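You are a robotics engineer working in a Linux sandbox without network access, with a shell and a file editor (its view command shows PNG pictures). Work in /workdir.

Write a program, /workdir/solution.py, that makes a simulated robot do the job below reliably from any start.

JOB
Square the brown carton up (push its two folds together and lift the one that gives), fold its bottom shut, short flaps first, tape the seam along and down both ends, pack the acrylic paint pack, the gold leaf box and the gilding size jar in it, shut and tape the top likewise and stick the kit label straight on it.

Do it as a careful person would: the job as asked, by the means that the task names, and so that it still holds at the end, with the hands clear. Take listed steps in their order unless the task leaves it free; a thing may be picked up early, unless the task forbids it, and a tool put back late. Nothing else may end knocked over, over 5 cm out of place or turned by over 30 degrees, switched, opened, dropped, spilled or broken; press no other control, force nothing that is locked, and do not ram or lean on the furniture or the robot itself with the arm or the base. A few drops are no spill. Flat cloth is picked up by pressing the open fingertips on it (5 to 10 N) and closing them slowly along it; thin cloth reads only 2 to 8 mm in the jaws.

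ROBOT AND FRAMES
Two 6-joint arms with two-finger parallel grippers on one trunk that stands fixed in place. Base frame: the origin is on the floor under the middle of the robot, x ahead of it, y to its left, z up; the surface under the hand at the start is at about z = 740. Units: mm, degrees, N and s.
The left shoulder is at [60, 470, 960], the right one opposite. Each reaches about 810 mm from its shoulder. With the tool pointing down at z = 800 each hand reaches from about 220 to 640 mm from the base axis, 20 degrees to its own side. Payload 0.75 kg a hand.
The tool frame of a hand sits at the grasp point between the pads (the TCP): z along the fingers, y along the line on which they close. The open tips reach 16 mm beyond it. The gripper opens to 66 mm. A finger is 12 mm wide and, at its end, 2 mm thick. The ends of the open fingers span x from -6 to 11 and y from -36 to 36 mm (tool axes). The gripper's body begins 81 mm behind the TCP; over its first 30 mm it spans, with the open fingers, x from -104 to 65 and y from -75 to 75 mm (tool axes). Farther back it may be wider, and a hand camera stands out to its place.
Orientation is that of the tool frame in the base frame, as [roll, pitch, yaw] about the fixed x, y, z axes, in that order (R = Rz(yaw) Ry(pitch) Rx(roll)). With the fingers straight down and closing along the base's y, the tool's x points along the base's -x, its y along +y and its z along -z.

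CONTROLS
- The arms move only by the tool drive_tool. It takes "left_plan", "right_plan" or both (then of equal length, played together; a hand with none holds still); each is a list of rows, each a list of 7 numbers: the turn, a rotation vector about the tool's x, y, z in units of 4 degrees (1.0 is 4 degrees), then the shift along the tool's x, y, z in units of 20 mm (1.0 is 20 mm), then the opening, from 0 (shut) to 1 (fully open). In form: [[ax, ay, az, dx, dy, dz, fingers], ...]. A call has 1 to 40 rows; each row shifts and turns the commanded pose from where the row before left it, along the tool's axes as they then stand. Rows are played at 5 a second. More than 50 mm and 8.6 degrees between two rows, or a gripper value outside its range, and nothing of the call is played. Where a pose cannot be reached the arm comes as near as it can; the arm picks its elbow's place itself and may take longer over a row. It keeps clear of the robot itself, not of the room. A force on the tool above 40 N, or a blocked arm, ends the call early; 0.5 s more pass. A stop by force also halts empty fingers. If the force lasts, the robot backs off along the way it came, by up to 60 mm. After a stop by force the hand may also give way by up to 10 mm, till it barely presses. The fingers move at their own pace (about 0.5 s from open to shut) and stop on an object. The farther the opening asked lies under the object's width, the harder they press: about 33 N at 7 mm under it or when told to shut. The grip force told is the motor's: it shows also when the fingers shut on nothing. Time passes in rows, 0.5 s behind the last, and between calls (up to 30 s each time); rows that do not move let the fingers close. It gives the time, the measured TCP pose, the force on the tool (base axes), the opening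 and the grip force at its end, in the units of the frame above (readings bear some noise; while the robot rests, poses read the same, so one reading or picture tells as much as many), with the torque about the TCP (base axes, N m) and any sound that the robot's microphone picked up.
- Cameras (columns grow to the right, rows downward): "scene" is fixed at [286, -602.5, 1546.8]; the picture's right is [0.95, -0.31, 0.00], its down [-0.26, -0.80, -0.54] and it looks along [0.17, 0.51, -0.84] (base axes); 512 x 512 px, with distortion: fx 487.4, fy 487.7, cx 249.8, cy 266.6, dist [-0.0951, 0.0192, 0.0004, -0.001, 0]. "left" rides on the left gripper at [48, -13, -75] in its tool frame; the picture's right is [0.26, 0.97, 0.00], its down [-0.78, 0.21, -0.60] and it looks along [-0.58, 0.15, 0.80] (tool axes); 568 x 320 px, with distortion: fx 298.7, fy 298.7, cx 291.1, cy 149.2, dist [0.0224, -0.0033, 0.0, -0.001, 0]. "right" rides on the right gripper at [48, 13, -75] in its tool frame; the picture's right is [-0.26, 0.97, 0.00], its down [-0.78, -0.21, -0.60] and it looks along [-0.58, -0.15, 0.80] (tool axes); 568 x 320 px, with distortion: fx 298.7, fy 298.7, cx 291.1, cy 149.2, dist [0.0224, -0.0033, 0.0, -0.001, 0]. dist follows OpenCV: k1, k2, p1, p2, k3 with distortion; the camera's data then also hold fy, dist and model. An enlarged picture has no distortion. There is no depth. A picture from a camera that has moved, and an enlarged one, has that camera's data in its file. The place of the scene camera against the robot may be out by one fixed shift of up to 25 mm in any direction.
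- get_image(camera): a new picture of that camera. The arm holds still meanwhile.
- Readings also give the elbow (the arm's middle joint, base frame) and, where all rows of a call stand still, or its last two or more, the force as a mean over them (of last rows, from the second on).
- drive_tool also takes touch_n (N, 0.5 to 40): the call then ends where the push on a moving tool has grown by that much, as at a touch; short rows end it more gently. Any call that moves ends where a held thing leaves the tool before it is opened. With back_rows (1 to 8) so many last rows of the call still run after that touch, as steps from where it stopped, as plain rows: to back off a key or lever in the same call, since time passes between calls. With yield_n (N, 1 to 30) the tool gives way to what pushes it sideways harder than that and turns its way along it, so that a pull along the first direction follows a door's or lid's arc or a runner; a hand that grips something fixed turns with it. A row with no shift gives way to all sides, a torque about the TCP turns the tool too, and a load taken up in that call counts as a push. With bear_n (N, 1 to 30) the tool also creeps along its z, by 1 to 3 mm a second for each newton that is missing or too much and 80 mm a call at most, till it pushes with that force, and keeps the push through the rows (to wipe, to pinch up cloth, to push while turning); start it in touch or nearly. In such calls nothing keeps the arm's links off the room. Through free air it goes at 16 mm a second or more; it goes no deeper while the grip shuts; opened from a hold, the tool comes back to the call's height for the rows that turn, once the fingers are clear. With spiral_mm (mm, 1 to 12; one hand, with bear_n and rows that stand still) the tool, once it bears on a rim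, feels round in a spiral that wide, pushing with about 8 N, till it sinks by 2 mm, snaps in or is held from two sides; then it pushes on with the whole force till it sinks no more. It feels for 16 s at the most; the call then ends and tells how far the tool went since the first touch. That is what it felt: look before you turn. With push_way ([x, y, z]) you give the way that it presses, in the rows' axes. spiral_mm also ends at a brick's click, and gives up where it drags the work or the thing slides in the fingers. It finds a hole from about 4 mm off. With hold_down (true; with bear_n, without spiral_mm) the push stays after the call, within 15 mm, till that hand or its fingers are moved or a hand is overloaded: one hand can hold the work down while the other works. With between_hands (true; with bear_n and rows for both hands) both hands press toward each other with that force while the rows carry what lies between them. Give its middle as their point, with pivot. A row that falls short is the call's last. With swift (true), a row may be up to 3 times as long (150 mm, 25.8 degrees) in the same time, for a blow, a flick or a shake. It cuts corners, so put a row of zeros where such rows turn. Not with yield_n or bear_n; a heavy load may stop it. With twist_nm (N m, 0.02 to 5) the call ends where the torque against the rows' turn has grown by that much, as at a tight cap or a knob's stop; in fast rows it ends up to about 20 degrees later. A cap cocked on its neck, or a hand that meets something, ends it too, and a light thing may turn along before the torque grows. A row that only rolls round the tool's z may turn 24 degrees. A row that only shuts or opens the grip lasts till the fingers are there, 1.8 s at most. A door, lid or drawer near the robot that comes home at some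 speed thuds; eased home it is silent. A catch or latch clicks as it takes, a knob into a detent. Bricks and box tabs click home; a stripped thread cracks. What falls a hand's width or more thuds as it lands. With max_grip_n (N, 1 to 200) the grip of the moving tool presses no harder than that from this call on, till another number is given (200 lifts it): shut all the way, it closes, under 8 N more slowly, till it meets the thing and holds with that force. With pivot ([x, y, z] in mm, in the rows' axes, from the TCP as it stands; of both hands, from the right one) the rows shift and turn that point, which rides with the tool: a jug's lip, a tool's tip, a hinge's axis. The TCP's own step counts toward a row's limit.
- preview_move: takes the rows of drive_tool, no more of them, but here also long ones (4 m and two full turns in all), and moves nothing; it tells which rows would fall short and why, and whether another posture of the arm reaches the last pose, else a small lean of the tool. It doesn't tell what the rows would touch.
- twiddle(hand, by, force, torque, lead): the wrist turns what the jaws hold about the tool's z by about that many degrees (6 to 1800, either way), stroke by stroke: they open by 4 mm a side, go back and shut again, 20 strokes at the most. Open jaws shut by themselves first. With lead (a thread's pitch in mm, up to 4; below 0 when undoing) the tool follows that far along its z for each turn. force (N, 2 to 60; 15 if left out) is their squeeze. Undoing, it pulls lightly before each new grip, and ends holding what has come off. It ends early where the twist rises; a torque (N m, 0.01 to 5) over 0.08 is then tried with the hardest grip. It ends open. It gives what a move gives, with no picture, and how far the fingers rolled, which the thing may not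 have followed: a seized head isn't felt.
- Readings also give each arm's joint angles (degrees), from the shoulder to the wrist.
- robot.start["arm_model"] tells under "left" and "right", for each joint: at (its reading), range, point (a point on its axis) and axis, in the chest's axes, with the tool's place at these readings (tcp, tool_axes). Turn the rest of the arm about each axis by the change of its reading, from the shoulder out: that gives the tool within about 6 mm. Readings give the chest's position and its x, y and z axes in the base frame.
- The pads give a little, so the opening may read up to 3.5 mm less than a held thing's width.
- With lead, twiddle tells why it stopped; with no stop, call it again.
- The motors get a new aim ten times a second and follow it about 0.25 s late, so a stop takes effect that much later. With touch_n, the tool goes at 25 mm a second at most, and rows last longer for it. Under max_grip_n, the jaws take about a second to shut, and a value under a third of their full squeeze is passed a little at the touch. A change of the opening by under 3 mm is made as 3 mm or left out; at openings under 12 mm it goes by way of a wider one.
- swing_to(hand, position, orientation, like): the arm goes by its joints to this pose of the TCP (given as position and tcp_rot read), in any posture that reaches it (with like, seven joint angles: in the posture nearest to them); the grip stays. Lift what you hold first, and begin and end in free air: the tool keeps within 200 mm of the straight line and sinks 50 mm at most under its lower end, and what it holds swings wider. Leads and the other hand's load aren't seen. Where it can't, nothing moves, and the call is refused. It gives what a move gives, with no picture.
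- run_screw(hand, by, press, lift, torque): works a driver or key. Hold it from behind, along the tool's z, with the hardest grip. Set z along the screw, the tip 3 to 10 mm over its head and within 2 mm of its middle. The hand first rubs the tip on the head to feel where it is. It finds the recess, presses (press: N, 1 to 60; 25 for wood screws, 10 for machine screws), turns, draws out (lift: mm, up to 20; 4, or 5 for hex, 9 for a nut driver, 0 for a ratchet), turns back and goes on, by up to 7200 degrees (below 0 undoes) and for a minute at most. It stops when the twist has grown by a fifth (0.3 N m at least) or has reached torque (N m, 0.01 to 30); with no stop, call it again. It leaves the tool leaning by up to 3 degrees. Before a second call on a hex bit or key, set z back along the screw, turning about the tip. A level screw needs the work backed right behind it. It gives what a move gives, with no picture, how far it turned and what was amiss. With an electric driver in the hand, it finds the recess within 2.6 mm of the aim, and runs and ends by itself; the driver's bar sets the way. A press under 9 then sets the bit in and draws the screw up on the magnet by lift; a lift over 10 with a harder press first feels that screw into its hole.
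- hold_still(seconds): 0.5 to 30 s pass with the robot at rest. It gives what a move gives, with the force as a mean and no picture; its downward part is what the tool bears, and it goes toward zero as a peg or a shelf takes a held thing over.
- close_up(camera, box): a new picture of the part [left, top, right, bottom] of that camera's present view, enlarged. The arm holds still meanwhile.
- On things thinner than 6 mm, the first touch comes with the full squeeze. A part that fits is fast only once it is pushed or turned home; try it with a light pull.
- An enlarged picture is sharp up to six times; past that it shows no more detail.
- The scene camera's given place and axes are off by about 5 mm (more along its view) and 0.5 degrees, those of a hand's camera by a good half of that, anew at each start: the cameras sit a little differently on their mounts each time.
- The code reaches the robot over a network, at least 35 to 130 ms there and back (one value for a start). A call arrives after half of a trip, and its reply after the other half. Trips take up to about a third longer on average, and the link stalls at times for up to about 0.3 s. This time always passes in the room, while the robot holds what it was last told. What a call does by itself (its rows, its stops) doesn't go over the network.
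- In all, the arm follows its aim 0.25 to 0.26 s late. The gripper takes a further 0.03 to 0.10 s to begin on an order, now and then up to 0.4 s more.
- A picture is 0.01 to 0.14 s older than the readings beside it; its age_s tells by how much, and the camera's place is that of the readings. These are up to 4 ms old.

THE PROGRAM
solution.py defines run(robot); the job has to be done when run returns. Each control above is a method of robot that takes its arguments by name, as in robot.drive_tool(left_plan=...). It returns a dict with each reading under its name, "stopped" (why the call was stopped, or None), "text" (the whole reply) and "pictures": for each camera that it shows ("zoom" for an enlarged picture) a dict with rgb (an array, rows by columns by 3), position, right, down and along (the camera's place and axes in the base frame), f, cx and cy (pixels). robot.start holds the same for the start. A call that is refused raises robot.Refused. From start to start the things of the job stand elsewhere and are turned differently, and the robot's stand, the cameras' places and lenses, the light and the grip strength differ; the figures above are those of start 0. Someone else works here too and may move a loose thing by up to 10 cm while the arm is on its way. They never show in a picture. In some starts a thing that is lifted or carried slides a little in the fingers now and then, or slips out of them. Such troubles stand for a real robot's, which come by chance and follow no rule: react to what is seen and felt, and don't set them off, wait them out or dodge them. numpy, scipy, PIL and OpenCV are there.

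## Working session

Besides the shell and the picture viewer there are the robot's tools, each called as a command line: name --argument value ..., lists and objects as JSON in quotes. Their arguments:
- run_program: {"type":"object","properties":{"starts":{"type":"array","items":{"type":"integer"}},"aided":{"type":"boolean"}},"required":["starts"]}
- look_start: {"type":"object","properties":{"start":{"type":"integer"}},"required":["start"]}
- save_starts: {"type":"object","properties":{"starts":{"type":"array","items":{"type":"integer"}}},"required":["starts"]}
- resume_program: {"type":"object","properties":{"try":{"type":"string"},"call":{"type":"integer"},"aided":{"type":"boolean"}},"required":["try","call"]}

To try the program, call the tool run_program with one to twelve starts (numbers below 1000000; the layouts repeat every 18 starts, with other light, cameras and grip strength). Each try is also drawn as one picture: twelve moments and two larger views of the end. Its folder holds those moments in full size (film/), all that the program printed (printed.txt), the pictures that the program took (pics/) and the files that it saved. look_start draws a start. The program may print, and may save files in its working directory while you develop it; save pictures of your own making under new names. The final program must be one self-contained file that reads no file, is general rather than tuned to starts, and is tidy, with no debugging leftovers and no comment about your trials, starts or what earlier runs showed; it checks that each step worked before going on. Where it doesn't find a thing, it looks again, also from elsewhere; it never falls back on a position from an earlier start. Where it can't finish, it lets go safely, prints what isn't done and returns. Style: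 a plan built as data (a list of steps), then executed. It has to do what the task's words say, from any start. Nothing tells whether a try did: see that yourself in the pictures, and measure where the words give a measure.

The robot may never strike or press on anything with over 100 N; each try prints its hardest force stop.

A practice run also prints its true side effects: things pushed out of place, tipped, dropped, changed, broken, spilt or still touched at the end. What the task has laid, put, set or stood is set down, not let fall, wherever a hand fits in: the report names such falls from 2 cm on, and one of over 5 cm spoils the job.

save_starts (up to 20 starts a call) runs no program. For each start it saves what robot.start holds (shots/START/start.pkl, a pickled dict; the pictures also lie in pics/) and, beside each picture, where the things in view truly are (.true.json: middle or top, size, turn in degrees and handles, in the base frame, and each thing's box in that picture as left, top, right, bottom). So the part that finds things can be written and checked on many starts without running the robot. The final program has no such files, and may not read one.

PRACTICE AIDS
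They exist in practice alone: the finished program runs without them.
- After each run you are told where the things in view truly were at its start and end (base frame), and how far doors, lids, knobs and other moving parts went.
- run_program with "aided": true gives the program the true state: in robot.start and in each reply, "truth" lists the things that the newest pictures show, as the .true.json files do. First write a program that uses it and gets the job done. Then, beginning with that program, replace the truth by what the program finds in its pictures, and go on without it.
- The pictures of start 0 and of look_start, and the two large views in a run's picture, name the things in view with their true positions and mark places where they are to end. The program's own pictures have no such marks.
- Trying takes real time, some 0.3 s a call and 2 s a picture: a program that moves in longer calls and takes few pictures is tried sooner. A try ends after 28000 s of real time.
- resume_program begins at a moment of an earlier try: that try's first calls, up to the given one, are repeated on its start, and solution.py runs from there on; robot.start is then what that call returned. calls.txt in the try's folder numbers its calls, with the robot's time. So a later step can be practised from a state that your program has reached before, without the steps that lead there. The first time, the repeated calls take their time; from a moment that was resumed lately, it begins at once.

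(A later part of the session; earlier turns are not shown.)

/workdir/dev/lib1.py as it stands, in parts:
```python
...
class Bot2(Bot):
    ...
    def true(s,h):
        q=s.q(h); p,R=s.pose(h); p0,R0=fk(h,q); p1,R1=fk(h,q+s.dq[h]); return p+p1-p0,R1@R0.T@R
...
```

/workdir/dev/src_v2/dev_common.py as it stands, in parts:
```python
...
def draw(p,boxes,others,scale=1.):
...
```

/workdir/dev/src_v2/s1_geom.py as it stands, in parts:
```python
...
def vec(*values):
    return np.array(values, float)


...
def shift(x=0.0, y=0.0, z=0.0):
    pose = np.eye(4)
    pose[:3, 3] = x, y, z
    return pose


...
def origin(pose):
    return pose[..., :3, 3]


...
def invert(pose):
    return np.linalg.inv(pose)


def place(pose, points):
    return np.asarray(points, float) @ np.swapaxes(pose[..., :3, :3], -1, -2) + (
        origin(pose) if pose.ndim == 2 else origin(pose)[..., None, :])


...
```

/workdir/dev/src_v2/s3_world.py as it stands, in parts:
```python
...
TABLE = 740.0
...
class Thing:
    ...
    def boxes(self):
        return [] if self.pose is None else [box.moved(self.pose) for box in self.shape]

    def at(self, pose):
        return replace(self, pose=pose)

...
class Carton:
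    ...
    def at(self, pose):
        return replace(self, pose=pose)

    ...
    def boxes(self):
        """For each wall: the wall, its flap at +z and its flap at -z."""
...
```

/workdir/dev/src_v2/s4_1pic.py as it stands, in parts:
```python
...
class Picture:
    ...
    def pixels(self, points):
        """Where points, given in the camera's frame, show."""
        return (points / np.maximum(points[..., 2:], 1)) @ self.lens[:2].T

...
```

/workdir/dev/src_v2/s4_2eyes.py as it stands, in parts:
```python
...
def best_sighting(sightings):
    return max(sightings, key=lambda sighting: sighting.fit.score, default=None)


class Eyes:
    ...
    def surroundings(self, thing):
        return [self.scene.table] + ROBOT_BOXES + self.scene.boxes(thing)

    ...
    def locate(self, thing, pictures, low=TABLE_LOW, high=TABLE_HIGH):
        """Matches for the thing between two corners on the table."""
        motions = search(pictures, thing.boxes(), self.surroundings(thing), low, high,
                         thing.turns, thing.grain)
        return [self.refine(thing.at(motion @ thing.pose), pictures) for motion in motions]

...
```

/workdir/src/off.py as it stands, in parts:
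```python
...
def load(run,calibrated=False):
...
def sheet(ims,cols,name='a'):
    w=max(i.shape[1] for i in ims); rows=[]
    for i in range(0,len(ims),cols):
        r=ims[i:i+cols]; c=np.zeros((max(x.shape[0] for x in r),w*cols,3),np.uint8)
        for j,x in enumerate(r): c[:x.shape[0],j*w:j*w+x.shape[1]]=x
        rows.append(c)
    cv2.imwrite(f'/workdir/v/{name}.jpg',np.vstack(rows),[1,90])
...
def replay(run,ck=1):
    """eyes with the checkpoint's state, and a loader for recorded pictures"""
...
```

View /workdir/v/a.jpg

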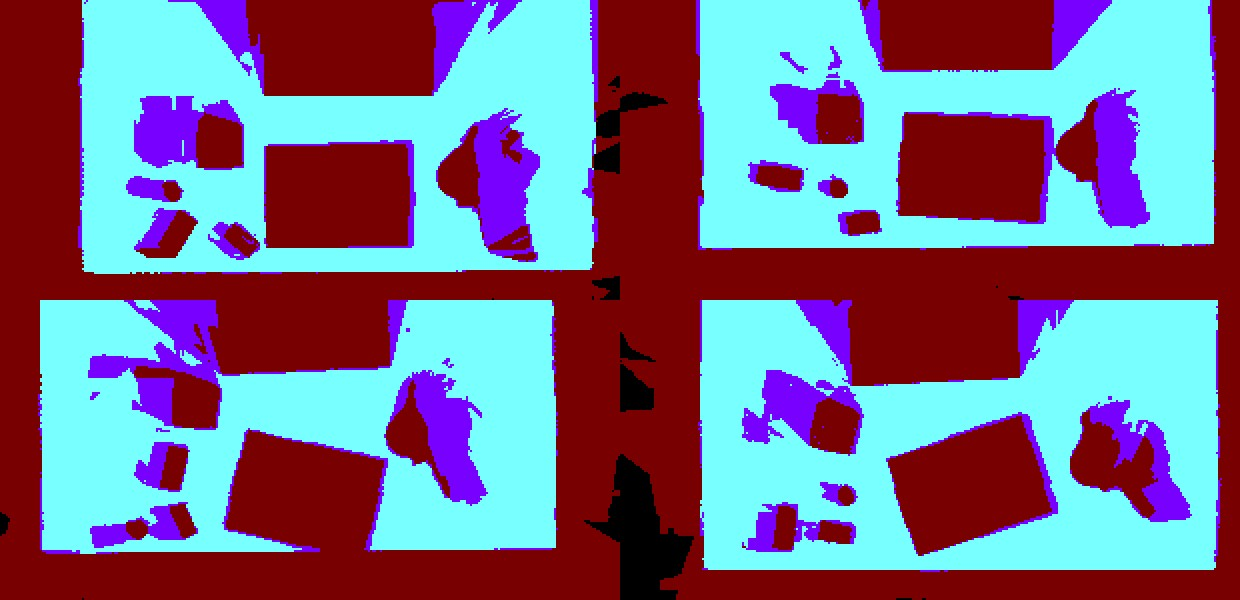

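```bash
cd /workdir/src; export OMP_NUM_THREADS=1 OPENBLAS_NUM_THREADS=1; cat > /tmp/a6.py <<'P'
exec(open('/workdir/src/off.py').read())
ims=[]
for run,xy in (('060_start13',(297,42)),('060_start40',(337,36))):
    E,pics,C=replay(run); S=E.scene; P=pics(8,C['n']); cal=P[:21]; use=cal[::3]+P[21:]
    box=S.items[1]; box.pose=None
    s=best_sighting(E.locate(box.at(shift(z=TABLE)),use,vec(*xy)-30,vec(*xy)+30)); k=0
    for p in use:
        u=p.pixels(place(invert(p.pose),origin(s.thing.pose)))
        if 20<u[0]<p.shown.shape[1]-20 and 10<u[1]<p.shown.shape[0]-10 and k<6:
            im=draw(p,s.thing.boxes(),E.surroundings(box),2); u=(u*2).astype(int); im=cv2.copyMakeBorder(im,130,130,130,130,0); ims.append(im[u[1]:u[1]+260,u[0]:u[0]+260]); k+=1
sheet(ims,6)
P
python /tmp/a6.py
```

```text
(no output)
```

View /workdir/v/a.jpg

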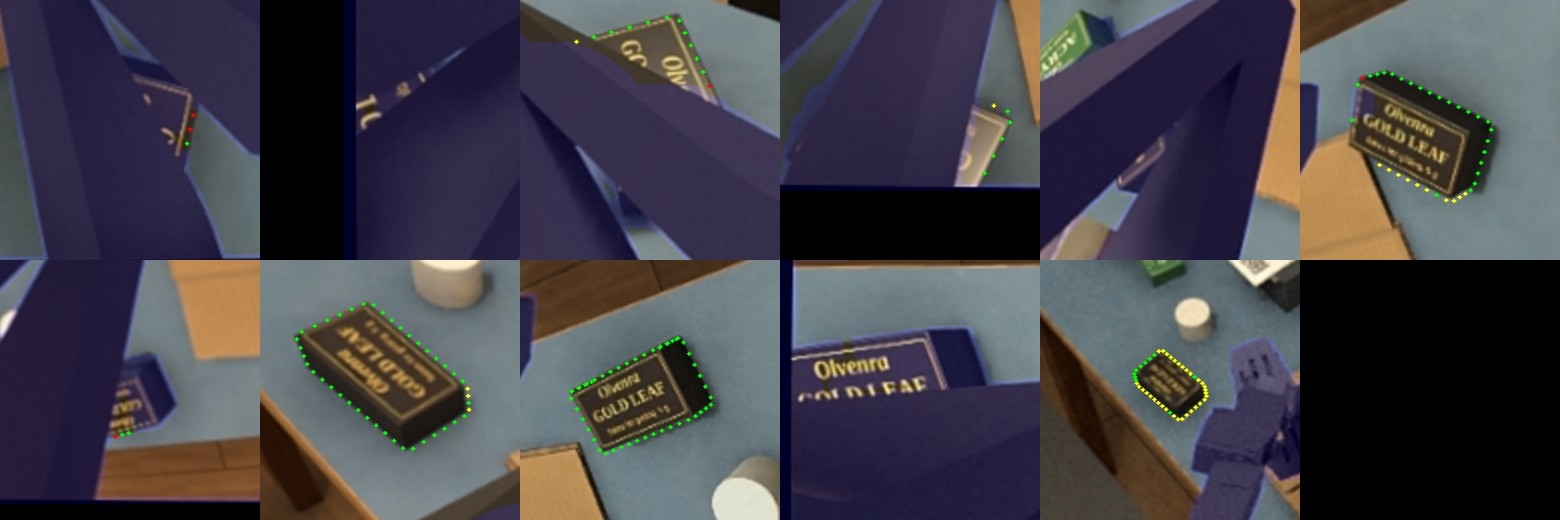

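```bash
cd /workdir/src; python - <<'P'
import json,glob,pickle
for n in range(18):
    T={}
    for f in glob.glob(f'/workdir/shots/{n}/pics/*.true.json'):
        for t in json.load(open(f))['things']: T[t['name']]=t
    print(n,[T[k].get('size') for k in ('acrylic paint pack','gold leaf box','gilding size jar','kit label','red tape gun','brown carton left wall') if k in T])
for r in ('060_start13','060_start40','060_start41','060_start36'):
    T=pickle.load(open(f'/workdir/runs/{r}/ck01.pkl','rb'))['truth']; print(r,T['gold leaf box'])
P
```

```text
0 [[110.0, 52.0, 28.0], [85.0, 50.0, 32.0], [48.0, 48.0, 41.0], [76.0, 114.0, 0.0], None]
1 [[110.0, 52.0, 28.0], [85.0, 50.0, 32.0], [48.0, 48.0, 41.0], [76.0, 114.0, 0.0], None]
2 [[110.0, 52.0, 28.0], [85.0, 50.0, 32.0], [48.0, 48.0, 41.0], [76.0, 114.0, 0.0], None]
3 [[110.0, 52.0, 28.0], [85.0, 50.0, 32.0], [48.0, 48.0, 41.0], [76.0, 114.0, 0.0], [307.0, 125.0, 58.0], None]
4 [[110.0, 52.0, 28.0], [85.0, 50.0, 32.0], [48.0, 48.0, 41.0], [76.0, 114.0, 0.0], None]
5 [[110.0, 52.0, 28.0], [85.0, 50.0, 32.0], [48.0, 48.0, 41.0], [76.0, 114.0, 0.0], None]
6 [[110.0, 52.0, 28.0], [85.0, 50.0, 32.0], [48.0, 48.0, 41.0], [76.0, 114.0, 0.0], None]
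7 [[110.0, 52.0, 28.0], [85.0, 50.0, 32.0], [48.0, 48.0, 41.0], [76.0, 114.0, 0.0], None]
8 [[110.0, 52.0, 28.0], [85.0, 50.0, 32.0], [48.0, 48.0, 41.0], [76.0, 114.0, 0.0], None]
9 [[110.0, 52.0, 28.0], [85.0, 50.0, 32.0], [48.0, 48.0, 41.0], [76.0, 114.0, 0.0], None]
10 [[110.0, 52.0, 28.0], [85.0, 50.0, 32.0], [48.0, 48.0, 41.0], [76.0, 114.0, 0.0], None]
11 [[110.0, 52.0, 28.0], [85.0, 50.0, 32.0], [48.0, 48.0, 41.0], [76.0, 114.0, 0.0], None]
12 [[110.0, 52.0, 28.0], [85.0, 50.0, 32.0], [48.0, 48.0, 41.0], [76.0, 114.0, 0.0], None]
13 [[110.0, 52.0, 28.0], [85.0, 50.0, 32.0], [48.0, 48.0, 41.0], [76.0, 114.0, 0.0], None]
14 [[110.0, 52.0, 28.0], [85.0, 50.0, 32.0], [48.0, 48.0, 41.0], [76.0, 114.0, 0.0], None]
15 [[110.0, 52.0, 28.0], [85.0, 50.0, 32.0], [48.0, 48.0, 41.0], [76.0, 114.0, 0.0], None]
16 [[110.0, 52.0, 28.0], [85.0, 50.0, 32.0], [48.0, 48.0, 41.0], [76.0, 114.0, 0.0], None]
17 [[110.0, 52.0, 28.0], [85.0, 50.0, 32.0], [48.0, 48.0, 41.0], [76.0, 114.0, 0.0], [307.0, 125.0, 58.0], None]
060_start13 {'name': 'gold leaf box', 'centre': [301.0, 39.0, 756.0], 'size': [85.0, 50.0, 32.0], 'yaw': 50.0, 'tilt': 0, 'foot_top_z': [740.0, 772.0]}
060_start40 {'name': 'gold leaf box', 'centre': [330.0, 33.0, 756.0], 'size': [85.0, 50.0, 32.0], 'yaw': 97.0, 'tilt': 0, 'foot_top_z': [740.0, 772.0]}
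060_start41 {'name': 'gold leaf box', 'centre': [347.0, 184.0, 756.0], 'size': [85.0, 50.0, 32.0], 'yaw': 24.0, 'tilt': 0, 'foot_top_z': [740.0, 772.0]}
060_start36 {'name': 'gold leaf box', 'centre': [314.0, 109.0, 756.0], 'size': [85.0, 50.0, 32.0], 'yaw': 82.0, 'tilt': 0, 'foot_top_z': [740.0, 772.0]}
```

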